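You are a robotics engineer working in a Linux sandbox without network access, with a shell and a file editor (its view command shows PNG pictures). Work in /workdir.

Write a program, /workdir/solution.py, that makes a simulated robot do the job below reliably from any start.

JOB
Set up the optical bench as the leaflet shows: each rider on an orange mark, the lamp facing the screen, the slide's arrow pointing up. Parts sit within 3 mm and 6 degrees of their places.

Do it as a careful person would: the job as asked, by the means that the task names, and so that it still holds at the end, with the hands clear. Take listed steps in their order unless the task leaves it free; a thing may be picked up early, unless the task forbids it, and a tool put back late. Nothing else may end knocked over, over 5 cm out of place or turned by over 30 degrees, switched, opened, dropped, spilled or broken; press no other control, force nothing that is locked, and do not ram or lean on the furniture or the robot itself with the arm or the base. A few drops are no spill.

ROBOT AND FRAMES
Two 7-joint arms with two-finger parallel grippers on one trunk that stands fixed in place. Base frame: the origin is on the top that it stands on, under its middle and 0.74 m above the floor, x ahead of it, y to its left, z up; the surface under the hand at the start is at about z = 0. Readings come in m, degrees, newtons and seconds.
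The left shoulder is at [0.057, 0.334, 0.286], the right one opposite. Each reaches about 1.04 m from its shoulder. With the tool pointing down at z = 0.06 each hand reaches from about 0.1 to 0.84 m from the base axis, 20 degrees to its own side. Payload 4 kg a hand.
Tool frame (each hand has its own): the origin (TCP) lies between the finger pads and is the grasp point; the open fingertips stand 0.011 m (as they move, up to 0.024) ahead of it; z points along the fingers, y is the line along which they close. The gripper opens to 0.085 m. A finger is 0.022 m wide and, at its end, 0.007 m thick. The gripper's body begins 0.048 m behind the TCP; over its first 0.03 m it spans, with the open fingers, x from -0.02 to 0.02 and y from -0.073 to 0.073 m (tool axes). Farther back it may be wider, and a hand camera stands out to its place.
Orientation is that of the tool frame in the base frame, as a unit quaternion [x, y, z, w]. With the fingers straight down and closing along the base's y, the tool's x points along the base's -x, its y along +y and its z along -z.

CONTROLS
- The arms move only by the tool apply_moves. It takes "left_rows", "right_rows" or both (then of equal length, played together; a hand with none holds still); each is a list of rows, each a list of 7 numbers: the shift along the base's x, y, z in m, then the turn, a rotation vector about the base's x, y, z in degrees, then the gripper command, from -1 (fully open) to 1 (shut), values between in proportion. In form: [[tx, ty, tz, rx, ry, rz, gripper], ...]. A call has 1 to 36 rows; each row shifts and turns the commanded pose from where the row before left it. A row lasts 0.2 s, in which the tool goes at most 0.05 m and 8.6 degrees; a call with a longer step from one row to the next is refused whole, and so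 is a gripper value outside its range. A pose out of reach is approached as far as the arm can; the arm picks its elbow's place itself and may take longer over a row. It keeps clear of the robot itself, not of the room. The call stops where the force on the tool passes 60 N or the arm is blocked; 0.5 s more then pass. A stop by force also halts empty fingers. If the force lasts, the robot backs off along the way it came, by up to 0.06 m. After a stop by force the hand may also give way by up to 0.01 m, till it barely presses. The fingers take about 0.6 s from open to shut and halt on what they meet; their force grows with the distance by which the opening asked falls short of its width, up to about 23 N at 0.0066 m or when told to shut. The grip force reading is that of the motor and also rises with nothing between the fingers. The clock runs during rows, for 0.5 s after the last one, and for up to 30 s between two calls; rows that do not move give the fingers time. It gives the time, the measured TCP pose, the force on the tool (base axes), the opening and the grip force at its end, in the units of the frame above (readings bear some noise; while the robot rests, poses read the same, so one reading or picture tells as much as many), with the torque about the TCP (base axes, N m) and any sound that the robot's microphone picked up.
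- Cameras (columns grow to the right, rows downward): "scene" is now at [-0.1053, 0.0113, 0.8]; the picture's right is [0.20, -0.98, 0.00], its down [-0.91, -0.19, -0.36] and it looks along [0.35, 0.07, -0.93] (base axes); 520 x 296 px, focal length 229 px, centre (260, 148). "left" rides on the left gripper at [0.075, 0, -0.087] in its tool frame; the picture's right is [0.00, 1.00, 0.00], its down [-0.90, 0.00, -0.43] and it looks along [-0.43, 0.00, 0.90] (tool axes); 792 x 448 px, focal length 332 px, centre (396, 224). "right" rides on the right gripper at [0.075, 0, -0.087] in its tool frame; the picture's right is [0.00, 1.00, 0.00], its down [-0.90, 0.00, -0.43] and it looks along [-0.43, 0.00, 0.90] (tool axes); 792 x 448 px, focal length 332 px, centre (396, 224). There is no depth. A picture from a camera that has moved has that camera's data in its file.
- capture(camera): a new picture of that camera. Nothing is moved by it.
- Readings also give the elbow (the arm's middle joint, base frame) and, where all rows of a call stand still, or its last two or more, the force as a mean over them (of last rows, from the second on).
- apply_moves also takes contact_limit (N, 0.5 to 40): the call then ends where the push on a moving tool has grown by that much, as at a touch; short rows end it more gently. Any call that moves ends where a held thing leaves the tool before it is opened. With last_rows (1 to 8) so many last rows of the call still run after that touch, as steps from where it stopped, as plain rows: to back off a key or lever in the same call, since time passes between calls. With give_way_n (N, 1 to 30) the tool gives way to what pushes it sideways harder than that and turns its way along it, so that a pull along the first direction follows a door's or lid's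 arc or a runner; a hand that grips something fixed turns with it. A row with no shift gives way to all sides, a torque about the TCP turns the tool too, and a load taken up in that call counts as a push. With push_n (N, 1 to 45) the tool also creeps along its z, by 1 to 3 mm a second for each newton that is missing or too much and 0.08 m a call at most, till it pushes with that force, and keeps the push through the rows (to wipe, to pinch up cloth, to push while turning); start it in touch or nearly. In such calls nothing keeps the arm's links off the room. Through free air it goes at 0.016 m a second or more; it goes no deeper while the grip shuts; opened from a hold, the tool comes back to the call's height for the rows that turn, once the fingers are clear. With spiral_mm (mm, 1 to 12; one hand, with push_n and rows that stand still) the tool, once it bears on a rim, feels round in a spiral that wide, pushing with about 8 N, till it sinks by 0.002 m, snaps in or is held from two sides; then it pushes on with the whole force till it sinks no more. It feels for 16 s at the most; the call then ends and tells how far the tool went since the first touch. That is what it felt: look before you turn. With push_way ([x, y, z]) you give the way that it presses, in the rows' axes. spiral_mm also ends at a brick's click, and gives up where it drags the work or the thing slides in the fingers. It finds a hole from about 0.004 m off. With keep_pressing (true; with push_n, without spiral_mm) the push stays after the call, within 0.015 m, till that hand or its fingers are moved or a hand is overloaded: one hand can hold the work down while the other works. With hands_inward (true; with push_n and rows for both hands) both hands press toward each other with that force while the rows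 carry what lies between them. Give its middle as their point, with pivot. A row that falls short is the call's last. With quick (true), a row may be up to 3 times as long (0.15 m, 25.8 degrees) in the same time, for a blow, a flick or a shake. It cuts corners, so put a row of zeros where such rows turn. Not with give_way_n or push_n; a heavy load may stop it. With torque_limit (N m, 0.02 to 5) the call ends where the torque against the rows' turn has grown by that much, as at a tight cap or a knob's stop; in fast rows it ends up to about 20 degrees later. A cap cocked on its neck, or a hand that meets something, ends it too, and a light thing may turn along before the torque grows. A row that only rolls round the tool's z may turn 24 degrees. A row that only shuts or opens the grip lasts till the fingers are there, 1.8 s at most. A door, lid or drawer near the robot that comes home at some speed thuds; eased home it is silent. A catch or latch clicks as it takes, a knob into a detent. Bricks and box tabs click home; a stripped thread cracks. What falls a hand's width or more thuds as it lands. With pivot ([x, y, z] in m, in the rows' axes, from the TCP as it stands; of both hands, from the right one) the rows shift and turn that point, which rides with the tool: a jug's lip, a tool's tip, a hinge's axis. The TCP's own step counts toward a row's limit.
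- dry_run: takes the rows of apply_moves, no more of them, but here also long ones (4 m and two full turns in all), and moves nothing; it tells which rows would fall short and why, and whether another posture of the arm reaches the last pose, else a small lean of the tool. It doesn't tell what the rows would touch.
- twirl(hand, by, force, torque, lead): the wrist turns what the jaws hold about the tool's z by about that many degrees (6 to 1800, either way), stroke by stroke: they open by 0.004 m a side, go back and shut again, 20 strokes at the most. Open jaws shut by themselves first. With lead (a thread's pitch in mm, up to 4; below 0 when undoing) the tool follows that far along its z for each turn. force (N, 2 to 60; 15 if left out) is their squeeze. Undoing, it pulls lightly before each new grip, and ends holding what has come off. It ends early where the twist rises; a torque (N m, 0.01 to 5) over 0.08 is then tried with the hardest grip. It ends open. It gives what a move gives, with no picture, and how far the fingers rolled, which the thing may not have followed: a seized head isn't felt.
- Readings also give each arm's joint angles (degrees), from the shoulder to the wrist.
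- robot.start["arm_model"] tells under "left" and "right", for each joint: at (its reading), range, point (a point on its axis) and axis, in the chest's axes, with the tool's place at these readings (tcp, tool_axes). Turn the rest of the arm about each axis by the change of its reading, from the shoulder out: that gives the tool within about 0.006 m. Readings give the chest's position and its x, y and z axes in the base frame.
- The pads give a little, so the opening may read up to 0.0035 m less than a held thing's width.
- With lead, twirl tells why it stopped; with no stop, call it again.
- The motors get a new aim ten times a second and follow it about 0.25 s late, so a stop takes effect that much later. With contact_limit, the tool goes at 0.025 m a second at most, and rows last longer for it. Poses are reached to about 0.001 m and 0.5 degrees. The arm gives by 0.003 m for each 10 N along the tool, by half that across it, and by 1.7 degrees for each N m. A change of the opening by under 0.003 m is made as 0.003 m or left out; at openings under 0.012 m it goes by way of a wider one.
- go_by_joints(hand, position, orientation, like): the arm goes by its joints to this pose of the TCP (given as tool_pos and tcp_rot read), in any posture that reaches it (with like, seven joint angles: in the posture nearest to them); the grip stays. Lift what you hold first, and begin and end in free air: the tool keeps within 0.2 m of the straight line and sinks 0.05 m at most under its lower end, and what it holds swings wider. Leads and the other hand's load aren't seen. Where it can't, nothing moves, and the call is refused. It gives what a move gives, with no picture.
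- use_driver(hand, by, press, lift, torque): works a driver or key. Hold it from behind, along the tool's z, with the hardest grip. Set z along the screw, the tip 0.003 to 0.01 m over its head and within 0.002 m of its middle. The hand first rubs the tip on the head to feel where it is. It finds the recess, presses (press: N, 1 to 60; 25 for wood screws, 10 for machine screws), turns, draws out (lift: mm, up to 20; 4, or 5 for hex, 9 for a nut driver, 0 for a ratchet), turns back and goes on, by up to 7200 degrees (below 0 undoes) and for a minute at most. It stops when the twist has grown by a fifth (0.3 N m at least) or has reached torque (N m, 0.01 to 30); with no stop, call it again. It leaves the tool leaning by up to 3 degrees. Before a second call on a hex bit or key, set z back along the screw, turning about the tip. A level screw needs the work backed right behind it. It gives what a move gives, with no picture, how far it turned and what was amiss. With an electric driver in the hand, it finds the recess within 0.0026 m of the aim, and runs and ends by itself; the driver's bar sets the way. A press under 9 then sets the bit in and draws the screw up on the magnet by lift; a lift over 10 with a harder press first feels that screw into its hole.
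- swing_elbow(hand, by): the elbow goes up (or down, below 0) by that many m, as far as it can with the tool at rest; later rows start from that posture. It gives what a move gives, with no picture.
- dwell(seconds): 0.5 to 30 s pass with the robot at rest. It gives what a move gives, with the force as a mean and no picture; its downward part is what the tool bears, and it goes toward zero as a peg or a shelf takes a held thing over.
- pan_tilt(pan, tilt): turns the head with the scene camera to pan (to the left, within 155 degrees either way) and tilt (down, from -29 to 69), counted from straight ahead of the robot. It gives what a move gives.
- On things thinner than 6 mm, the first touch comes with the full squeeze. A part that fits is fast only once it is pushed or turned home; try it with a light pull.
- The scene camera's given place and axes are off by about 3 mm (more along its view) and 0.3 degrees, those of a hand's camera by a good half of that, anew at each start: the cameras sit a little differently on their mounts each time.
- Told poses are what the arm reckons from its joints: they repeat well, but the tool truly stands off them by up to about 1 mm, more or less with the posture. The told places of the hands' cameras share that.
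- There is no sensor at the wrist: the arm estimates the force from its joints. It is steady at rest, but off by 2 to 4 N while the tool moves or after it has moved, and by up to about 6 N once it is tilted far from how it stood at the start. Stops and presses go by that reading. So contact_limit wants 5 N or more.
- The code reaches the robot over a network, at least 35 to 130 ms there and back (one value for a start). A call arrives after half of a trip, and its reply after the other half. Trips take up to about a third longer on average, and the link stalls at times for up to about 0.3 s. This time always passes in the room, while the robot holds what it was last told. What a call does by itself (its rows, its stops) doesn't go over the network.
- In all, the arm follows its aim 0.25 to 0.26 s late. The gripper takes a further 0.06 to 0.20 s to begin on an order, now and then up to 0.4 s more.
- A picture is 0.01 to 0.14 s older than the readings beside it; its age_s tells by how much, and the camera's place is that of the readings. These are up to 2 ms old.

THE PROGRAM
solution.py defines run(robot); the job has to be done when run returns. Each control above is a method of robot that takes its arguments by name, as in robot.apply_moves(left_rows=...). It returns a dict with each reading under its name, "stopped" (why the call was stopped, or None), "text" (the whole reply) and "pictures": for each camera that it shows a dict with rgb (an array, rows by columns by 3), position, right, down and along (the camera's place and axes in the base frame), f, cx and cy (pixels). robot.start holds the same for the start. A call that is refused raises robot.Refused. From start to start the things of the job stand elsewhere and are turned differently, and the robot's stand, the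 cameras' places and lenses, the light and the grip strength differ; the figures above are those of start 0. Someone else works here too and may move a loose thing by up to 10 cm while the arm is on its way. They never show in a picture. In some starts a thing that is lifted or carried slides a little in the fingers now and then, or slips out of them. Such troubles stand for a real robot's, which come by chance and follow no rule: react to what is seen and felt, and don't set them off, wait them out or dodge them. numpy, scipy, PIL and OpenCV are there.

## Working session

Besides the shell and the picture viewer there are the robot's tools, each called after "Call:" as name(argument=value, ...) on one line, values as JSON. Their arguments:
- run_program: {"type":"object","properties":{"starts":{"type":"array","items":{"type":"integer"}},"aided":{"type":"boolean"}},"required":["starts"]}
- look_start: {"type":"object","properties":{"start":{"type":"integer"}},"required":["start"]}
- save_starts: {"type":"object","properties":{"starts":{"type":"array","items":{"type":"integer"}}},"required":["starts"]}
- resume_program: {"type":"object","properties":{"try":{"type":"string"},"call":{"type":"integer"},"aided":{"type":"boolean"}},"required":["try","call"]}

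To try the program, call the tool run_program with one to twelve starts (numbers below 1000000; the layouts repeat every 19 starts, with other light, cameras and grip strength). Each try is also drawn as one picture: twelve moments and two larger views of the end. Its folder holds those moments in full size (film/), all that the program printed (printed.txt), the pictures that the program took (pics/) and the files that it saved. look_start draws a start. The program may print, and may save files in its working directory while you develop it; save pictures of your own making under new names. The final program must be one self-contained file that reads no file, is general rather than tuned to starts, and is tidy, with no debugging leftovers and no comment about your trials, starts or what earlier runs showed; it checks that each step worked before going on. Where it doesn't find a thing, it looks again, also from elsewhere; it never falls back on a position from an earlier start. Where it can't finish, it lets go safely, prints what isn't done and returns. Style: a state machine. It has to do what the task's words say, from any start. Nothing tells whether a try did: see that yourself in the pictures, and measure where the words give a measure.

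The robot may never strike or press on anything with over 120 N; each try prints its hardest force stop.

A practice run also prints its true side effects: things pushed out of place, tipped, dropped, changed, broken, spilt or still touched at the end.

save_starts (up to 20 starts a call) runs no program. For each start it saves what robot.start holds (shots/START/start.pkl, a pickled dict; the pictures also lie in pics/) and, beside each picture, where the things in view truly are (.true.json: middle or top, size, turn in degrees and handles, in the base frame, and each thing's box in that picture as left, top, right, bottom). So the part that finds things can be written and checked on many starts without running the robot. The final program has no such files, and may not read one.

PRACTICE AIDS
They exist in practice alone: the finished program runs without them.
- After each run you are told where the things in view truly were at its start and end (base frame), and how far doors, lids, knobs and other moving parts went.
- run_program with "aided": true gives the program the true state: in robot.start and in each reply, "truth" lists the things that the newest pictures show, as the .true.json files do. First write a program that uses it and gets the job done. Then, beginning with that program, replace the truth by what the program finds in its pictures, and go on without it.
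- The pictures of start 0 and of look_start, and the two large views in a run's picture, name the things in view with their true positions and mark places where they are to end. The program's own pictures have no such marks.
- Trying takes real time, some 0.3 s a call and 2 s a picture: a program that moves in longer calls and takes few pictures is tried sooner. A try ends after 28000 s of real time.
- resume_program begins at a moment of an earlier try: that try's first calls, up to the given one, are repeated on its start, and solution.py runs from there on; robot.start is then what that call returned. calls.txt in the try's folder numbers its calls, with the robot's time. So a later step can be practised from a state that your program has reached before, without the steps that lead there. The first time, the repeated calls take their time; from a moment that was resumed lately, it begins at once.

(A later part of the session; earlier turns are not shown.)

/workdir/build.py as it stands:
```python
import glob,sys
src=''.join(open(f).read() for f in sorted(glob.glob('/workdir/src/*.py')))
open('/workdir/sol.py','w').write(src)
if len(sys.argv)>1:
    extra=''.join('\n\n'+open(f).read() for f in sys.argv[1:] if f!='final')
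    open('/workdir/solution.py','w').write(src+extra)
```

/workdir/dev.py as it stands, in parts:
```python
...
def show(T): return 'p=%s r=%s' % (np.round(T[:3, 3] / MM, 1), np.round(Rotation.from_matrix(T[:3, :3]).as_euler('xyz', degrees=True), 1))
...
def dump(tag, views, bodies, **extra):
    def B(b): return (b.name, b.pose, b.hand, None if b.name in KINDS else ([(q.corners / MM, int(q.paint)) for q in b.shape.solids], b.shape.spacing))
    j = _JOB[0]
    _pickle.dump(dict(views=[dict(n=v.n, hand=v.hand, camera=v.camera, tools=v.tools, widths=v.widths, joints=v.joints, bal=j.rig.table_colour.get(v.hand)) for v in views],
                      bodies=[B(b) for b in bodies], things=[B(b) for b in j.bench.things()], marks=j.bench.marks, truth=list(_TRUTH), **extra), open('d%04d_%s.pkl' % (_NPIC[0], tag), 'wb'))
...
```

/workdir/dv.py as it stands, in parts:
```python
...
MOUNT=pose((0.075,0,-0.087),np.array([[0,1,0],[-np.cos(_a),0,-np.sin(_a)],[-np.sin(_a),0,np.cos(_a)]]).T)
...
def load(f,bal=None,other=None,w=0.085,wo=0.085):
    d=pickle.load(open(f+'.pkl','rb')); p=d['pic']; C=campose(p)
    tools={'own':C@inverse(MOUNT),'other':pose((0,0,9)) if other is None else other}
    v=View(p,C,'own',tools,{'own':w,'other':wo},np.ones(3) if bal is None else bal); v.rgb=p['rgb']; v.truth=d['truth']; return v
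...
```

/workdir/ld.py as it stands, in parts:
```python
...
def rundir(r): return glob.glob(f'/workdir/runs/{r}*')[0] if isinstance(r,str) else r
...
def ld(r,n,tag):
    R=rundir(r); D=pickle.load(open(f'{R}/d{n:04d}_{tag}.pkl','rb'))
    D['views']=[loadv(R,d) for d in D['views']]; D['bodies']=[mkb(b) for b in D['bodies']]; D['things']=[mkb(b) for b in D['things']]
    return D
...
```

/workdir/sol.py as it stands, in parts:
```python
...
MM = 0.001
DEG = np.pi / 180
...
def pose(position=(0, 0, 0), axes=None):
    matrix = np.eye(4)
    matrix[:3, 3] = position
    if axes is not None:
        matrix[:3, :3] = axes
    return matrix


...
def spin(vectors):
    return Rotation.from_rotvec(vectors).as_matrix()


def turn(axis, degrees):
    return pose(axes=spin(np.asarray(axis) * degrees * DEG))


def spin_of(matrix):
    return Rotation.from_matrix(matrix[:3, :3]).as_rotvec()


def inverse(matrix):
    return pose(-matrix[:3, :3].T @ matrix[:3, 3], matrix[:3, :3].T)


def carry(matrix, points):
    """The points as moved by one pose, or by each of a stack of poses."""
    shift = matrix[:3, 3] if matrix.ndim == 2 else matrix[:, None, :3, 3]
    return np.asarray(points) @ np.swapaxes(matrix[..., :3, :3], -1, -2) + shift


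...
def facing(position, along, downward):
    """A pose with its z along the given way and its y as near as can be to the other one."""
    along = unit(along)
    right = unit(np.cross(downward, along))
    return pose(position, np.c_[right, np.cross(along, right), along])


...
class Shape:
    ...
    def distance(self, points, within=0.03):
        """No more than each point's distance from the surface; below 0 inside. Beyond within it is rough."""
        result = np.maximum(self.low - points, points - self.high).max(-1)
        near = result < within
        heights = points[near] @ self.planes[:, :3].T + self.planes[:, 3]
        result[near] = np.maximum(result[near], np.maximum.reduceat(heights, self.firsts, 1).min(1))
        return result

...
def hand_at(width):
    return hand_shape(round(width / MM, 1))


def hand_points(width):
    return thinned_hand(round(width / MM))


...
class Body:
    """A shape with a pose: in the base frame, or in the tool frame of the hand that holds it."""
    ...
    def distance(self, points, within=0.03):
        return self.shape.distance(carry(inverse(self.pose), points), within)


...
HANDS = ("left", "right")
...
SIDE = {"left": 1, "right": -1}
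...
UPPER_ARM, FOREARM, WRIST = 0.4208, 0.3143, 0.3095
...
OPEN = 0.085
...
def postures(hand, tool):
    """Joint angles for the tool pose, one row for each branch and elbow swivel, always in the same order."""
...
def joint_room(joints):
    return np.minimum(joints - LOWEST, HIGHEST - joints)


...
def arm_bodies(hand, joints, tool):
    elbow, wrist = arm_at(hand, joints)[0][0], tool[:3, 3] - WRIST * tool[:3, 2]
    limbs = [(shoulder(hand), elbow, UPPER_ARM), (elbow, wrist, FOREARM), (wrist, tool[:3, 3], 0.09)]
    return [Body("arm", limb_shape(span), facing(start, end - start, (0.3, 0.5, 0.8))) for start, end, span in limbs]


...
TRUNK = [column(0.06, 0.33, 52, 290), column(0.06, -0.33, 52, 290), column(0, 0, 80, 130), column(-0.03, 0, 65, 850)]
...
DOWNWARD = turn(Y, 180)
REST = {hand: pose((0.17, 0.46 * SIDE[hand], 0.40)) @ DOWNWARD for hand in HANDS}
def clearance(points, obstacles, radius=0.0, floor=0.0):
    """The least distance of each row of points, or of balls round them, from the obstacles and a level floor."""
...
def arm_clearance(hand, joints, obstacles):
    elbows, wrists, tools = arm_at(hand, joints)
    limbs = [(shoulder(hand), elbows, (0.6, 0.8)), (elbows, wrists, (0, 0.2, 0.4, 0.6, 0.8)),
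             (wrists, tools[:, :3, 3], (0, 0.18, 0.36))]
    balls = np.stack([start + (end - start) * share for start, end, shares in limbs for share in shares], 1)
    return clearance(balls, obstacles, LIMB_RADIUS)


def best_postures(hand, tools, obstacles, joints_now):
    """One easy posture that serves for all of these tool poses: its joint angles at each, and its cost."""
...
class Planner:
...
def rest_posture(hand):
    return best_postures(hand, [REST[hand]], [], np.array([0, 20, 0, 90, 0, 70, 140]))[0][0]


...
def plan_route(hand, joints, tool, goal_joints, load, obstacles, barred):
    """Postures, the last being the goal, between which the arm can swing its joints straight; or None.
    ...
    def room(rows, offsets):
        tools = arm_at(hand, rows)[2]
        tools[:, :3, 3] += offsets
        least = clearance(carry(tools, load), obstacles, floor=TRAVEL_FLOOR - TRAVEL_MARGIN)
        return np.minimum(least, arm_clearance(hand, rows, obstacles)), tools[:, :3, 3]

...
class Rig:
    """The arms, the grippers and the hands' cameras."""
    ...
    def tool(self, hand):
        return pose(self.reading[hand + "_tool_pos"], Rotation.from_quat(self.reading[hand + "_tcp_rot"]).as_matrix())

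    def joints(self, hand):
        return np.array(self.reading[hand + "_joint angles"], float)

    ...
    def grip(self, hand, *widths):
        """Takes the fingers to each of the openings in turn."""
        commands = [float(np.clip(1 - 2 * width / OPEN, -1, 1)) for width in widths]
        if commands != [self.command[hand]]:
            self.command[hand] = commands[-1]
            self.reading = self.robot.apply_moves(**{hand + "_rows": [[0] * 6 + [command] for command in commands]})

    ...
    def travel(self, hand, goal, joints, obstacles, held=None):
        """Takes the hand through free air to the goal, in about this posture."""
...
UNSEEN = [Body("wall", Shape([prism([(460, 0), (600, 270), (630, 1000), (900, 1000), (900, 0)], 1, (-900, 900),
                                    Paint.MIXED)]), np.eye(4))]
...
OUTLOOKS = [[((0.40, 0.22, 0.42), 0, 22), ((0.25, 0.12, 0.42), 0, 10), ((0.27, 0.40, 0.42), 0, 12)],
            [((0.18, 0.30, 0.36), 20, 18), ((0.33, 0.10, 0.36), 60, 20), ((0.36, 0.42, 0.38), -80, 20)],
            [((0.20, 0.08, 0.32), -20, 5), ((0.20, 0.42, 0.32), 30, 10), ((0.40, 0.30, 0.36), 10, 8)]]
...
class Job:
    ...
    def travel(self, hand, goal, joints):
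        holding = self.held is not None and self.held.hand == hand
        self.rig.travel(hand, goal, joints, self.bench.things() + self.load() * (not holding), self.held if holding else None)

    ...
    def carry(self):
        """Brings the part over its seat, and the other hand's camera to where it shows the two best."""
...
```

```bash
cd /workdir && cat dv.py | head -60; cat t17.py; cat all.sh; cat ex1.py | head -60
```

```text
import pickle,json,numpy as np,cv2
from sol import *
from PIL import Image
np.set_printoptions(precision=2,suppress=True,linewidth=170)
def toolpose(r,h): return pose(r[h+'_tool_pos'],Rotation.from_quat(r[h+'_tcp_rot']).as_matrix())
def campose(p): return pose(p['position'],Rotation.from_matrix(np.array([p['right'],p['down'],p['along']]).T).as_matrix())
def mkview(p,r,hand=None,bal=None):
    tools={h:toolpose(r,h) for h in('left','right')}
    if hand is None: hand=min(tools,key=lambda h:length(tools[h][:3,3]-p['position']))
    v=View(p,campose(p),hand,tools,{h:r[h+'_width'] for h in tools},np.ones(3) if bal is None else bal); v.rgb=p['rgb']; return v
_a=np.radians(25.46)
MOUNT=pose((0.075,0,-0.087),np.array([[0,1,0],[-np.cos(_a),0,-np.sin(_a)],[-np.sin(_a),0,np.cos(_a)]]).T)
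DOWN=turn(Y,180)
def load(f,bal=None,other=None,w=0.085,wo=0.085):
    d=pickle.load(open(f+'.pkl','rb')); p=d['pic']; C=campose(p)
    tools={'own':C@inverse(MOUNT),'other':pose((0,0,9)) if other is None else other}
    v=View(p,C,'own',tools,{'own':w,'other':wo},np.ones(3) if bal is None else bal); v.rgb=p['rgb']; v.truth=d['truth']; return v
def overlay(view,traces,size=400,box=None,pad=12,dots=True):
    ts=[t for t in traces if t.view is view]
    px=np.vstack([t.project()[1] for t in ts]) if ts else np.array([[0,0],view.size])
    if box is None:
        c=(px.min(0)+px.max(0))/2; h=(px.max(0)-px.min(0)).max()/2+pad; box=(c[0]-h,c[1]-h,2*h)
    s=size/box[2]
    M=np.array([[s,0,-box[0]*s],[0,s,-box[1]*s]])
    img=np.clip(255*(np.clip(view.colour,0,255)/255.)**0.65,0,255).astype(np.uint8)
    im=cv2.warpAffine(img,M,(size,size),flags=cv2.INTER_CUBIC)
    if dots:
      for t in ts:
        ok=t.agrees
        for p,o in zip(t.project()[1],ok):
            q=(M@np.r_[p,1])*16
            cv2.circle(im,(int(q[0]),int(q[1])),18,(0,255,255) if o else (255,0,255),-1,cv2.LINE_AA,4)
    return im[::-1,::-1]
def sheet(ims,cols,out='pics/a.png'):
    h=max(i.shape[0] for i in ims);w=max(i.shape[1] for i in ims)
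    W=np.zeros((h*((len(ims)+cols-1)//cols),w*cols,3),np.uint8)
    for k,i in enumerate(ims): W[(k//cols)*h:(k//cols)*h+i.shape[0],(k%cols)*w:(k%cols)*w+i.shape[1]]=i
    Image.fromarray(W).save(out)
def show(T): return 'p=%s r=%s'%(np.round(T[:3,3]/MM,1),np.round(Rotation.from_matrix(T[:3,:3]).as_euler('xyz',degrees=True),1))
def edge_report(res,body,minn=6):
    """least squares shift of each model plane (mm), with the poses held"""
    sh=body.shape; A=[];b=[];w=[]
    for t in res.traces:
        if t.body is not body: continue
        miss,world,pulls=t.misses(); pl=t.view.placed(body); g=pulls@pl[:3,:3]
        for m,p,gg,wt in zip(miss,t.points,g,t.weight):
            if wt<0.1: continue
            row=np.zeros(len(sh.planes))
            for k,s in enumerate(sh.solids):
                d=s.planes[:,:3]@p+s.planes[:,3]
                on=np.nonzero(abs(d)<1e-6)[0]
                if len(on)==2 and d.max()<1e-6:
                    N=s.planes[on,:3]; row[np.nonzero(sh.owner==k)[0][on]]=gg@np.linalg.pinv(N)*MM; break
            A.append(row);b.append(-m);w.append(wt/(1+m*m/2))
    A=np.array(A);b=np.array(b);w=np.array(w)
    x=np.linalg.solve(A.T@(A*w[:,None])+np.eye(A.shape[1])*0.5,A.T@(b*w))
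    n=(abs(A)>0.5).sum(0)
    for k,s in enumerate(sh.solids):
        o=[]
        for i in np.nonzero(sh.owner==k)[0]:
from t13 import *
import sys
def world(s):
    known=fixed(s); f=f'pics/walls{s}.pkl'
    try: W=pickle.load(open(f,'rb'))
    except Exception:
        vs,truth=sviews(s); W=[(b.name,b.shape.solids,b.pose) for b in find_walls(vs,known)]; pickle.dump(W,open(f,'wb'))
    known+=[Body(n,Shape(so),p) for n,so,p in W]
    for b in known:
        if b.name in('rail','board'): b.pose=upright((*b.pose[:2,3],0),np.degrees(np.arctan2(b.pose[1,0],b.pose[0,0])))
    parts=[Body(n,KINDS[n].shape,p) for n,p in pickle.load(open(f'pics/parts{s}.pkl','rb'))]
    for b in parts:
        if b.name=='rider': b.pose[2,3]=0.022
    return known,parts
STEPS=[('rider',k,28) for k in range(4)]+[(n,k,78) for k,n in enumerate(('lamp','frame','lens','clip'))]+[('slide',1,98),('screen',3,92)]
if __name__=='__main__':
 for s in map(int,sys.argv[1:]):
    known,parts=world(s); rail=known[1]; t0=time.time(); out=[]
    J={h:rest_posture(h) for h in HANDS}; seated=[]
    for n,k,z in STEPS:
        goal=rail.pose@pose(((-0.17,-0.095,0.02,0.17)[k],0,z*MM)); cand=[p for p in parts if p.name==n]
        if not cand: continue
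        pl=Planner(known+parts+seated,goal,J); t=time.time(); r=pl.picking(cand,3*MM,[])
        if r is None: out.append(f'{n}:NONE'); p=cand[0]
        else:
            p,v=r; held=p.at(inverse(v.tool)@p.pose,v.hand); se=pl.placing(held,v.width,3*MM,v.joints[-1],p)
            ob=pl.obstacles(v.hand); load=hand_points(v.opening)[::3]
            r1=plan_route(v.hand,J[v.hand],REST[v.hand],v.joints[0],load,ob,0)
            r2=se and plan_route(v.hand,v.joints[-1],v.raised,se[2].joints[-1],np.vstack([load,carry(held.pose,p.shape.skin[::3])]),pl.obstacles(v.hand,p),0)
            out.append('%s:%s w%.0f %.0f>%s r%s%s'%(n[:3],v.hand[0],v.width/MM,lean(v.tool),'%.0f'%lean(se[2].tool) if se else 'HO',r1 and len(r1),r2 and len(r2))+(' T%.0f'%(time.time()-t) if time.time()-t>5 else ''))
        parts.remove(p); seated.append(p.at(goal))
    print(s,'%.0fs'%(time.time()-t0),'%.2f %.2f'%(known[-2].shape.low[0],known[-1].shape.low[0]),' | '.join(out),flush=True)
export OMP_NUM_THREADS=1 OPENBLAS_NUM_THREADS=1; (python $1 0 1 2 3 4 5 6 7 8 9 > /tmp/o1 2>&1 &  python $1 10 11 12 13 14 15 16 17 18 > /tmp/o2 2>&1; wait); cat /tmp/o1 /tmp/o2
np.set_printoptions(precision=2, suppress=True, linewidth=200)
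def run(robot):
    log=open('log.txt','w')
    def P(*a): print(*a,file=log,flush=True)
    rig=Rig(robot); rnd=np.random.default_rng(0)
    for hand in HANDS: rig.travel(hand,REST[hand],rest_posture(hand),UNSEEN)
    def err(h,g): t=rig.tool(h); return (t[:3,3]-g[:3,3])/MM, spin_of(t@inverse(g))/DEG
    def rows(h,d,w,n=1,still=0,**k):
        rig.reading=robot.apply_moves(**{h+'_rows':[[*(d/n).tolist(),*(w/n).tolist(),-1]]*n+[[0]*6+[-1]]*still},**k)
    for h,g0 in (('left',pose((0.2,0.05,0.2))@turn(Z,25)@DOWNWARD),('right',pose((0.3,-0.2,0.2))@turn(Z,90)@DOWNWARD@turn(Y,15))):
        j=best_postures(h,[g0],[],rig.joints(h))[0][0]; rig.travel(h,g0,j,UNSEEN)
        P(h,'arrive',*err(h,g0))
        for k in range(3):
            rig.reading=robot.dwell(seconds=0.5); P(' dwell',*err(h,g0))
        v=rig.look(h)[0]; P(' cam',(v.tools[h][:3,3]-g0[:3,3])/MM)
        for name,gain,rot,k in (('pos1',1,0,{}),('full1',1,1,{}),('pos1 cl',1,0,{'contact_limit':10}),('pos1 still',1,0,{'still':3}),('pos.5',.5,0,{})):
            for rep in range(3):
                g=shifted(g0,rnd.normal(size=3)*0.004)
                e,w=err(h,shifted(g,Z*0.02)); rows(h,-e*MM,-w,3); e,w=err(h,g); rows(h,-e*MM,-w,5)
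                out=[]
                for it in range(7):
                    e,w=err(h,g); out.append('%.1f,%.1f,%.1f'%tuple(e))
                    rows(h,-e*MM*gain,-w*rot*gain,1,**k)
                e,w=err(h,g); s='%.1f,%.1f,%.1f'%tuple(e)
                rig.reading=robot.dwell(seconds=0.5); s+=' dw %.1f,%.1f,%.1f'%tuple(err(h,g)[0])
                v=rig.look(h)[0]; s+=' cam %.1f,%.1f,%.1f'%tuple((v.tools[h][:3,3]-g[:3,3])/MM)
                rows(h,-Z*0.004,np.zeros(3),4,contact_limit=8); s+=' down %.1f,%.1f,%.1f'%tuple(err(h,g)[0])
                P(name,' | '.join(out),'||',s,w)
        rig.aim[h]=rig.tool(h); rig.travel(h,REST[h],rest_posture(h),UNSEEN)
```

```bash
cd /workdir && sed -n 165,224p runs/010_start7/log.txt | grep -v "follow\|stack\|loose" | cut -c1-150 | head -50; sed -n 330,345p runs/010_start7/calls.txt | cut -c1-200; sed -n 452,460p runs/010_start7/log.txt | cut -c1-150
```

```text
  666    visit left w 56 open 76 lean 72 cost 0.1 margin 3.0 p=[144.4 103.5 120.8] r=[-176.3   71.7   31.5] obs
  666 ALIGN lamp at mark 1 call 280
  678    SETBACK the left hand stopped short: out of reach
  678 RECOVER lamp at mark 1 call 287
  682 CARRY lamp at mark 1 call 289
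  698    visit left w 56 open 76 lean 73 cost 0.1 margin 3.0 p=[143.2 102.8 120. ] r=[-177.3   73.    27.3] obs
  698 ALIGN lamp at mark 1 call 291
  700    SETBACK the lamp isn't seen in the fingers
  700 RECOVER lamp at mark 1 call 293
  701 SET_DOWN lamp at mark 1 call 294
  734    STOPPED 299 apply_moves stopped in row 25 (left hand): the force on the tool changed by as much as was asked; the commanded pose now lies on 
  739 SURVEY lamp at mark 1 call 302
  739 SEARCH lamp at mark 1 call 302
  810    stock True seated [0, 1, 2, 3] missing [] marks [-169.8  -95.1   19.8  169.8] ['leaflet', 'clutter', 'clutter', 'clutter', 'board', 'board', 
  810 CHOOSE  call 318
  810    visit left w 40 open 60 lean 17 cost 0.3 margin 3.0 p=[307.1  45.6  36.6] r=[-162.6   -0.    89.6] 
  810 APPROACH lamp at mark 1 call 318
  825 GRASP lamp at mark 1 call 323
  838    width 39.7
  838 CARRY lamp at mark 1 call 329
  843    REFUSED go_by_joints it found no way there; nothing moved
  844    REFUSED go_by_joints it found no way there; nothing moved
  844    REFUSED go_by_joints it found no way there; nothing moved
  849    REFUSED go_by_joints it found no way there; nothing moved
  851    REFUSED go_by_joints it found no way there; nothing moved
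  851    SETBACK no free way for the left arm
  851 RECOVER lamp at mark 1 call 332
  852 CARRY lamp at mark 1 call 333
  853    REFUSED go_by_joints it found no way there; nothing moved
  853    REFUSED go_by_joints it found no way there; nothing moved
  854    REFUSED go_by_joints it found no way there; nothing moved
  854    REFUSED go_by_joints it found no way there; nothing moved
  854    REFUSED go_by_joints it found no way there; nothing moved
  854    SETBACK no free way for the left arm
  854 RECOVER lamp at mark 1 call 333
  855 CARRY lamp at mark 1 call 334
  856    REFUSED go_by_joints it found no way there; nothing moved
  856    REFUSED go_by_joints it found no way there; nothing moved
  857    REFUSED go_by_joints it found no way there; nothing moved
  857    REFUSED go_by_joints it found no way there; nothing moved
  858    REFUSED go_by_joints it found no way there; nothing moved
  858    SETBACK no free way for the left arm
330 743.2 s go_by_joints
331 747.1 s go_by_joints
332 749.1 s go_by_joints
333 749.3 s capture
334 750.8 s capture
335 752.1 s capture
336 757.5 s go_by_joints
337 762.0 s go_by_joints
338 766.2 s apply_moves
339 771.0 s apply_moves
340 772.7 s apply_moves
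341 775.2 s apply_moves
342 777.8 s apply_moves
343 785.9 s go_by_joints
344 787.1 s apply_moves
345 801.9 s go_by_joints
 2154    SETBACK the screen isn't seen in the fingers
 2154 RECOVER screen at mark 4 call 724
 2156    follow [725] screen left sup 0.72 match -0.11 shown 94 moved [ 0. -0. -0.] 0.3 [screen err [ 1.5 -0.2  0.1] yaw 0.2 tilt 3.9/2]
 2156 SET_DOWN screen at mark 4 call 725
 2164    SETBACK no free way for the right arm
 2164 RECOVER screen at mark 4 call 725
 2172    follow [726] screen left sup 0.71 match -0.10 shown 94 moved [-0.2 -0.   0.1] 0.3 [screen err [ 1.4 -0.3  0. ] yaw 0.3 tilt 3.6/2]
 2172 SET_DOWN screen at mark 4 call 726
 2179    SETBACK no free way for the right arm
```

View /workdir/runs/010_start7/film.png

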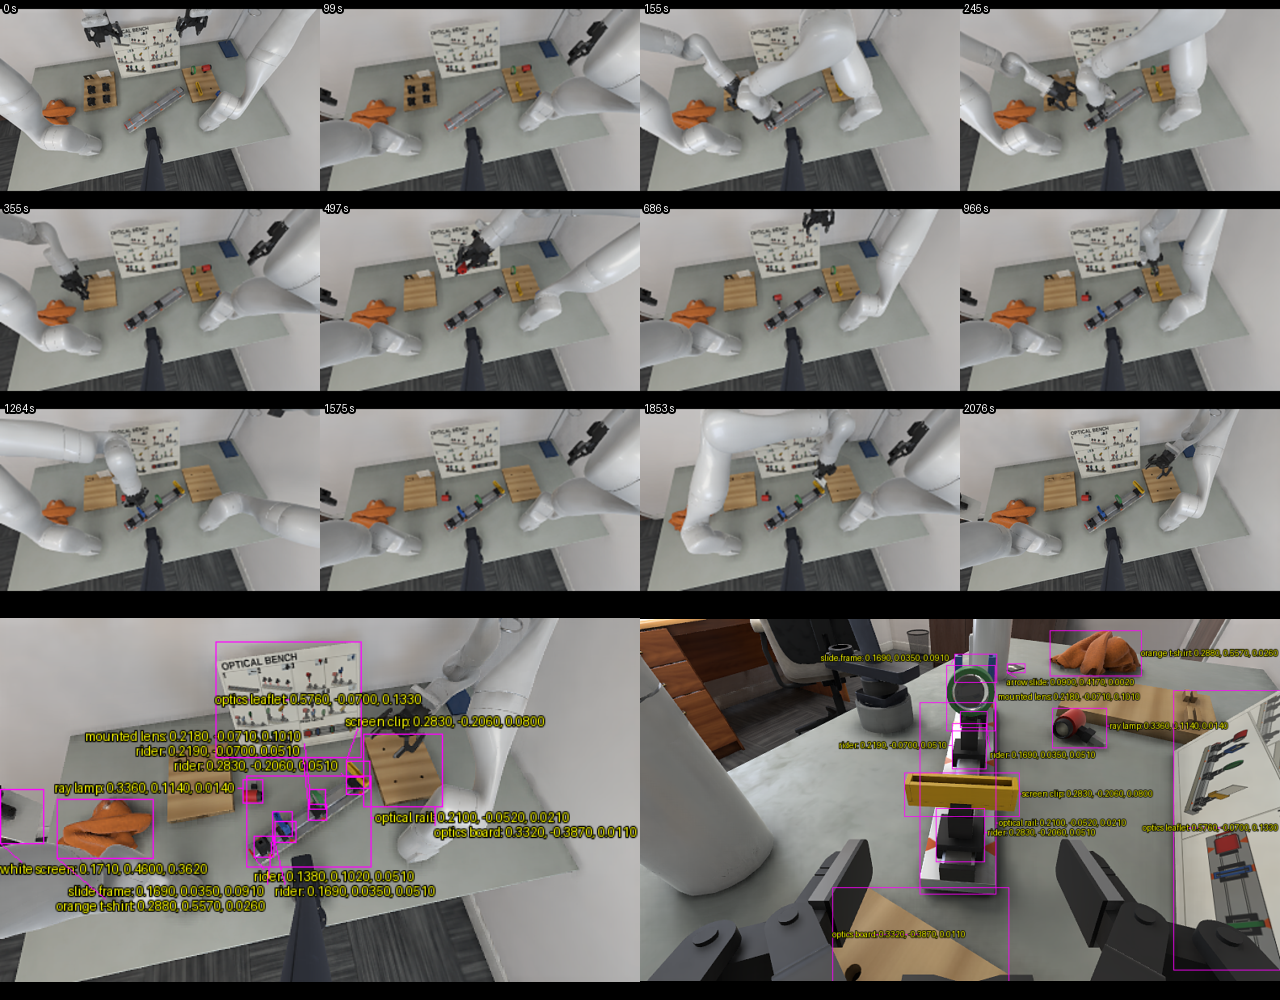

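```bash
cd /workdir && cat > ex2.py <<'EOF'
import pickle as _p, time as _t
def run(robot):
    rig=Rig(robot); rnd=np.random.default_rng(0); out=[]; t0=_t.time()
    for hand in HANDS: rig.travel(hand,REST[hand],rest_posture(hand),UNSEEN)
    h='left'; rig.grip(h,0.05)
    g0=pose((0.3,0.15,0.25))@DOWNWARD; rig.travel(h,g0,best_postures(h,[g0],[],rig.joints(h))[0][0],UNSEEN)
    pts=hand_points(0.05); now=rig.tool(h)
    while len(out)<260 and _t.time()-t0<420:
        p=rnd.uniform((0.08,-0.2,0.05),(0.32,0.45,0.25))
        T=pose(p)@turn(Z,rnd.uniform(0,360))@turn(Y,rnd.uniform(0,90))@DOWNWARD@turn(Z,rnd.choice([0,90,180,270]))
        J=postures(h,T); J=J[joint_room(J).min(1)>2.5]
        if not len(J) or carry(T,pts)[:,2].min()<0.005: continue
        ch=clearance(carry(T,pts),TRUNK,floor=-1); ca=arm_clearance(h,J,TRUNK).max()
        c=min(ch,ca)
        if c<0 or (c>0.05 and rnd.random()>0.05): continue
        row=[*(T[:3,3]-now[:3,3]).tolist(),*(spin_of(T@inverse(now))/DEG).tolist(),rig.command[h]]
        try: r=robot.dry_run(left_rows=[row]); txt=r['text']
        except robot.Refused as e: txt='REF '+str(e)
        out.append((T,ch,ca,txt))
    _p.dump(out,open('dry.pkl','wb')); print(len(out),_t.time()-t0)
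EOF
python build.py ex2.py
```

```text
(no output)
```

Call:
run_program(starts=[7], aided=true)

```text
start 7: the program ran to its end; ended at 85 s after 266 calls; force stops 0; side effects: none; picture: runs/012_start7/film.png
truly, at the start (base frame, m): optical rail middle [0.21, -0.052, 0.021], turned -65.0 degrees; rider middle [0.322, 0.328, 0.047], turned -90.0 degrees; rider middle [0.322, 0.238, 0.047], turned -90.0 degrees; rider middle [0.407, 0.328, 0.047], turned -90.0 degrees; rider middle [0.407, 0.238, 0.047], turned -90.0 degrees; ray lamp middle [0.402, -0.432, 0.049], turned -90.0 degrees; slide frame middle [0.193, -0.45, 0.039], turned -75.0 degrees; mounted lens middle [0.402, -0.342, 0.053], turned -90.0 degrees; screen clip middle [0.272, -0.342, 0.032], turned -90.0 degrees; arrow slide middle [0.497, 0.342, 0.047], turned -90.0 degrees; white screen middle [0.497, 0.239, 0.057], turned -90.0 degrees; optics leaflet middle [0.576, -0.07, 0.133], turned -90.0 degrees; optics board middle [0.332, -0.387, 0.011], turned -90.0 degrees; rider board middle [0.407, 0.283, 0.017], turned -90.0 degrees
truly, at the end (base frame, m): optical rail middle [0.21, -0.052, 0.021], turned -65.0 degrees; rider middle [0.322, 0.328, 0.047], turned -90.0 degrees; rider middle [0.322, 0.238, 0.047], turned -90.0 degrees; rider middle [0.407, 0.328, 0.047], turned -90.0 degrees; rider middle [0.407, 0.238, 0.047], turned -90.0 degrees; ray lamp middle [0.402, -0.432, 0.049], turned -90.0 degrees; slide frame middle [0.193, -0.45, 0.039], turned -75.0 degrees; mounted lens middle [0.402, -0.342, 0.053], turned -90.0 degrees; screen clip middle [0.272, -0.342, 0.032], turned -90.0 degrees; arrow slide middle [0.497, 0.342, 0.047], turned -90.0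 degrees; white screen middle [0.497, 0.239, 0.057], turned -90.0 degrees; rider board middle [0.407, 0.283, 0.017], turned -90.0 degrees; optics leaflet middle [0.576, -0.07, 0.133], turned -90.0 degrees; optics board middle [0.332, -0.387, 0.011], turned -90.0 degrees
260 69.15274477005005
```

```bash
cd /workdir && cat > t22.py <<'EOF'
from dv import *
import re,collections
O=pickle.load(open('runs/012_start7/dry.pkl','rb'))
C=collections.defaultdict(list)
for T,ch,ca,t in O: C[re.sub(r'-?\d+\.?\d*','#',t)[:420]].append((ch,ca,T))
for k,v in sorted(C.items(),key=lambda kv:-len(kv[1])): print(len(v),k,'\n    c:',np.percentile([min(a,b)/MM for a,b,_ in v],[0,25,50,75,100]))
EOF
python t22.py | cut -c1-460 | head -40
```

```text
194 every row is in reach 
    c: [  0.26  21.25  30.24  39.13 191.05]
28 left hand would fall short: row # (row #: joint #, # at its end (# is at the shoulder); short by # m and # degrees; another posture of the arm reaches the last pose) 
    c: [  2.19  17.24  30.17  40.96 141.85]
15 left hand would fall short: row # (row #: the arm would meet the robot's body; short by # m and # degrees; another posture of the arm reaches the last pose) 
    c: [ 1.55  7.17 18.5  30.17 36.72]
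8 left hand would fall short: row # (row #: joint # at its end (# is at the shoulder); short by # m and # degrees; another posture of the arm reaches the last pose) 
    c: [ 8.66 22.98 28.56 30.29 30.69]
6 left hand would fall short: row # (row #: the arm would meet the robot's body; short by # m and # degrees; no clear posture reaches the last pose from here; it does with the tool turned by [#, #, #] degrees about the base axes) 
    c: [ 0.32  0.84  2.31  8.78 30.79]
3 left hand would fall short: row # (row #: joint # at its end (# is at the shoulder); short by # m and # degrees; no clear posture reaches the last pose from here; it does with the tool turned by [#, #, #] degrees about the base axes) 
    c: [2.03 4.55 7.07 7.57 8.07]
2 left hand would fall short: row # (row #: the arm would meet the other arm; short by # m and # degrees; another posture of the arm reaches the last pose) 
    c: [18.54 18.81 19.09 19.36 19.63]
2 left hand would fall short: row # (row #: joint #, # at its end (# is at the shoulder); short by # m and # degrees; no clear posture reaches the last pose from here; it does with the tool turned by [#, #, #] degrees about the base axes) 
    c: [ 9.02 13.82 18.62 23.42 28.22]
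1 left hand would fall short: row # (row #: joint #, #, # at its end (# is at the shoulder); short by # m and # degrees; another posture of the arm reaches the last pose) 
    c: [30.07 30.07 30.07 30.07 30.07]
1 left hand would fall short: row # (row #: the arm would meet the robot's body; short by # m and # degrees; no clear posture reaches the last pose from here) 
    c: [0.55 0.55 0.55 0.55 0.55]
```

```bash
cd /workdir && cat >> t22.py <<'EOF'
print()
for T,ch,ca,t in O:
    if 'no clear' in t or 'body' in t:
        J=postures('left',T); J=J[joint_room(J).min(1)>2.5]; k=arm_clearance('left',J,TRUNK).argmax()
        P=carry(T,hand_points(0.05)); d=[b.distance(P,0.1) for b in TRUNK]; i=np.argmin([x.min() for x in d]); q=hand_points(0.05)[d[i].argmin()]
        print('NO ' if 'no clear' in t else 'ok ',show(T),'ch %.0f ca %.0f'%(ch/MM,ca/MM),'n',len(J),'room %.0f'%joint_room(J).min(1).max(),'col',i,np.round(q/MM),'wrist',np.round((T[:3,3]-WRIST*T[:3,2])/MM))
EOF
python t22.py | tail -28 | cut -c1-200
```

```text
NO  p=[222.5 351.4  79.1] r=[98.1  0.  56.3] ch 2 ca 24 n 52 room 5 col 0 [ -54.   -5. -113.] wrist [-33. 521. 123.]
NO  p=[126.5 247.1 201.8] r=[180.   34.2  27.1] ch 2 ca 59 n 48 room 7 col 0 [-14. -57. -26.] wrist [281. 326. 458.]
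ok  p=[149.8 428.5 178.9] r=[-153.3    0.    57.3] ch 31 ca 58 n 50 room 5 col 0 [-54. -20. -90.] wrist [267. 353. 456.]
NO  p=[ 97.7 244.1 209.9] r=[180. -31.  51.] ch 0 ca 1 n 42 room 8 col 0 [ 14. -57. -26.] wrist [ -3. 120. 475.]
ok  p=[107.2 139.5 163.7] r=[180.  -55.2   6.7] ch 21 ca 2 n 39 room 11 col 3 [  -3.   39. -159.] wrist [-145.  110.  340.]
NO  p=[ 83.6 247.4 247.9] r=[-165.1    0.   123. ] ch 11 ca 156 n 46 room 7 col 0 [ 20.  35. -16.] wrist [150. 291. 547.]
ok  p=[126.1 439.1 242.3] r=[-173.     0.    91.1] ch 37 ca 321 n 49 room 11 col 0 [-20. -39. -19.] wrist [164. 440. 550.]
ok  p=[131.1 394.4  73.5] r=[180.  -81.8 -99.8] ch 9 ca 47 n 53 room 33 col 0 [ 6. 32. 21.] wrist [183. 696. 118.]
ok  p=[ 88.  429.9 162.4] r=[-151.1   -0.   119.4] ch 18 ca 41 n 49 room 6 col 0 [-14. -57. -26.] wrist [219. 503. 433.]
ok  p=[168.7 447.9 217.1] r=[180.   -6.2  81. ] ch 30 ca 296 n 53 room 6 col 0 [ -54.  -20. -123.] wrist [163. 415. 525.]
ok  p=[167.2 312.2 172.8] r=[-167.1   -0.    73.1] ch 5 ca 43 n 53 room 3 col 0 [-12. -58. -30.] wrist [233. 292. 474.]
ok  p=[173.9 364.3 210.3] r=[180.    0.9  71.7] ch 10 ca 248 n 50 room 4 col 0 [-14. -68. -73.] wrist [175. 369. 520.]
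NO  p=[126.9 263.3 240.7] r=[-100.4    0.   -67.1] ch 8 ca 36 n 44 room 7 col 0 [-54. -20. -90.] wrist [-154.  145.  296.]
NO  p=[155.8 355.9 192.7] r=[-180.    78.5   83.4] ch 7 ca 113 n 45 room 20 col 0 [ -7. -36.  15.] wrist [190. 657. 254.]
ok  p=[167.1 429.9 239.1] r=[180.    5.1 100.7] ch 30 ca 381 n 51 room 12 col 0 [-14. -68. -73.] wrist [162. 457. 547.]
NO  p=[134.4 403.1 215. ] r=[ 176.2    0.  -154.8] ch 3 ca 266 n 48 room 3 col 0 [ 81.  -3. -78.] wrist [143. 385. 524.]
ok  p=[100.1 404.4 239.1] r=[180.  -58.8 -96.8] ch 5 ca 137 n 46 room 22 col 0 [10. 25. 20.] wrist [132. 667. 399.]
NO  p=[ 105.7 -134.8  229.1] r=[-180.    66.6 -148.3] ch 31 ca 36 n 24 room 13 col 1 [  38.  -46. -161.] wrist [-136. -284.  352.]
NO  p=[ 163.1 -146.1  201.4] r=[180.  -34.2  26.4] ch 1180 ca 28 n 44 room 40 col 1 [ -13.   36. -168.] wrist [   7. -224.  457.]
NO  p=[  93.8 -192.3  178.3] r=[-141.1    0.    41.1] ch 9 ca 16 n 10 room 3 col 1 [ -54.    9. -113.] wrist [ 222. -339.  419.]
ok  p=[ 85.5 429.8 250. ] r=[180.   41.4  44.4] ch 20 ca 344 n 38 room 21 col 0 [-10.  32.  20.] wrist [232. 573. 482.]
ok  p=[175.2 382.  224.3] r=[180.   30.7  49.4] ch 30 ca 340 n 51 room 19 col 0 [-10. -32.  20.] wrist [278. 502. 490.]
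ok  p=[171.4 223.6 187.4] r=[180.   37.8  42.4] ch 31 ca 95 n 52 room 9 col 0 [-14. -68. -73.] wrist [311. 351. 432.]
NO  p=[159.4 389.4 207.5] r=[-180.    -3.7 -137.9] ch 0 ca 279 n 50 room 4 col 0 [ 81.  -3. -78.] wrist [174. 403. 516.]
ok  p=[190.2 306.1 153.5] r=[-112.8    0.  -178.6] ch 5 ca 53 n 52 room 8 col 0 [ 94.  -3. -78.] wrist [183. 591. 273.]
NO  p=[150.6 331.3  57.6] r=[-180.   -45.5 -122.1] ch 1 ca 60 n 47 room 7 col 0 [ 7. 38. 10.] wrist [268. 518. 275.]
ok  p=[146.1 301.6 244.3] r=[180.   26.   11.7] ch 12 ca 200 n 49 room 14 col 0 [-10. -32.  20.] wrist [279. 329. 523.]
```

```bash
cd /workdir && cat > t23.py <<'EOF'
from ld import *
for rnd in OUTLOOKS:
  for position,bearing,rise in rnd:
    hand='left'; ahead = spin(Z * bearing * SIDE[hand] * DEG) @ X
    along = ahead * np.sin(rise * DEG) - Z * np.cos(rise * DEG)
    tool = facing(np.multiply(position, (1, SIDE[hand], 1)), along, ahead) @ inverse(MOUNT)
    J=postures(hand,tool); room=joint_room(J)
    print(position,show(tool),'wrist',tool[:3,3]-WRIST*tool[:3,2],'room',room[:,[0,1,2,4,5,6]].min(1).max().round(),room[0,3].round(),'clr',arm_clearance(hand,J,UNSEEN).max().round(3),clearance(carry(tool,hand_points(OPEN)),UNSEEN).round(3),best_postures(hand,[tool],UNSEEN+TRUNK,rest_posture(hand))[1])
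for s in range(19):
    W=pickle.load(open(f'pics/walls{s}.pkl','rb')); print(s,[round(so[0].corners[:,0].min(),2) for n,so,p in W],end='; ')
D=ld('010',724,'follow'); d=pickle.load(open(rundir('010')+'/d0724_follow.pkl','rb'))['views']
jr=d[1]['joints']; jl=d[0]['joints']; T=d[1]['tools']; print(jr,jl,show(T['right']))
obs=D['things']+TRUNK+arm_bodies('left',jl,T['left'])+[Body('hand',hand_at(0.003),T['left'])]
print([(b.name,round(arm_clearance('right',jr,[b])[0],3),round(clearance(carry(T['right'],hand_points(OPEN)),[b]),3)) for b in obs])
for b in range(5): t=time.time(); print(plan_route('right',jr,T['right'],rest_posture('right'),hand_points(OPEN)[::2],obs,b),time.time()-t)
print(rest_posture('right'))
EOF
python t23.py | cut -c1-900
```

```text
(0.4, 0.22, 0.42) p=[469.6 220.  328.6] r=[180.   -3.5 180. ] wrist [0.49 0.22 0.64] room 27.0 64.0 clr 0.012 0.002 inf
(0.25, 0.12, 0.42) p=[299.1 120.  316.2] r=[180.  -15.5 180. ] wrist [0.38 0.12 0.61] room 30.0 51.0 clr 0.038 0.304 0.818038811014936
(0.27, 0.4, 0.42) p=[322.7 400.  317.9] r=[180.  -13.5 180. ] wrist [0.39 0.4  0.62] room 27.0 45.0 clr 0.036 0.306 0.4551781216046404
(0.18, 0.3, 0.36) p=[239.3 321.6 264. ] r=[ 180.    -7.5 -160. ] wrist [0.28 0.34 0.57] room 40.0 21.0 clr 0.405 0.252 0.6120558048400826
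(0.33, 0.1, 0.36) p=[363.2 157.5 266.3] r=[ 180.    -5.5 -120. ] wrist [0.38 0.18 0.57] room 51.0 40.0 clr 0.032 0.03 0.6742546587623138
(0.36, 0.42, 0.38) p=[371.5 354.6 286.3] r=[-180.    -5.5  100. ] wrist [0.38 0.33 0.59] room 47.0 37.0 clr 0.03 0.03 0.1914998422767641
(0.2, 0.08, 0.32) p=[237.5  66.4 212.3] r=[-180.   -20.5  160. ] wrist [0.34 0.03 0.5 ] room 41.0 42.0 clr 0.066 0.2 0.8558879920312926
(0.2, 0.42, 0.32) p=[242.5 444.5 216.2] r=[ 180.   -15.5 -150. ] wrist [0.31 0.49 0.51] room 37.0 24.0 clr 0.091 0.204 0.47514232883861296
(0.4, 0.3, 0.36) p=[444.8 307.9 254.5] r=[ 180.   -17.5 -170. ] wrist [0.54 0.32 0.55] room 27.0 59.0 clr -0.038 -0.015 inf
0 [np.float64(0.7), np.float64(0.74)]; 1 [np.float64(0.75), np.float64(0.7)]; 2 [np.float64(0.65), np.float64(0.75)]; 3 [np.float64(0.75), np.float64(0.69)]; 4 [np.float64(0.75), np.float64(0.7)]; 5 [np.float64(0.7), np.float64(0.7)]; 6 [np.float64(0.7), np.float64(0.69)]; 7 [np.float64(0.7), np.float64(0.79)]; 8 [np.float64(0.76), np.float64(0.7)]; 9 [np.float64(0.7), np.float64(0.69)]; 10 [np.float64(0.75), np.float64(0.69)]; 11 [np.float64(0.75), np.float64(0.7)]; 12 [np.float64(0.7), np.float64(0.74)]; 13 [np.float64(0.76), np.float64(0.7)]; 14 [np.float64(0.75), np.float64(0.7)]; 15 [np.float64(0.7), np.float64(0.7)]; 16 [np.float64(0.76), np.float64(0.7)]; 17 [np.float64(0.76), np.float64(0.59)]; 18 [np.float64(0.7), np.float64(0.74)]; [-27.4  55.7   0.6  99.4 149.1 -94.2 -12.6] [ 57.5  42.6 -18.7  62.9  11.6  76.6 -99.7] p=[ 336.8 -298.   145.1] r=[-179.8  -72.6  119.8]
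[('leaflet', np.float64(0.15), np.float64(0.12)), ('clutter', np.float64(0.15), np.float64(0.12)), ('clutter', np.float64(0.15), np.float64(0.12)), ('clutter', np.float64(0.026), np.float64(0.12)), ('board', np.float64(0.15), np.float64(0.12)), ('board', np.float64(0.15), np.float64(0.12)), ('wall', np.float64(0.15), np.float64(0.12)), ('wall', np.float64(0.15), np.float64(0.12)), ('rail', np.float64(0.15), np.float64(0.12)), ('rider', np.float64(0.15), np.float64(0.12)), ('rider', np.float64(0.15), np.float64(0.12)), ('rider', np.float64(0.15), np.float64(0.12)), ('rider', np.float64(0.15), np.float64(0.12)), ('frame', np.float64(0.15), np.float64(0.12)), ('lens', np.float64(0.15), np.float64(0.12)), ('clip', np.float64(0.15), np.float64(0.12)), ('lamp', np.float64(0.15), np.float64(0.12)), ('trunk', np.float64(0.15), np.float64(0.12)), ('trunk', np.float64(0.15), np.float64(0.12)), ('t
None 1.1590113639831543
None 1.7386398315429688
None 1.5914452075958252
None 1.6981241703033447
None 2.0495030879974365
[ -49.76  -19.84   -0.    104.79   -0.     95.05 -130.24]
```

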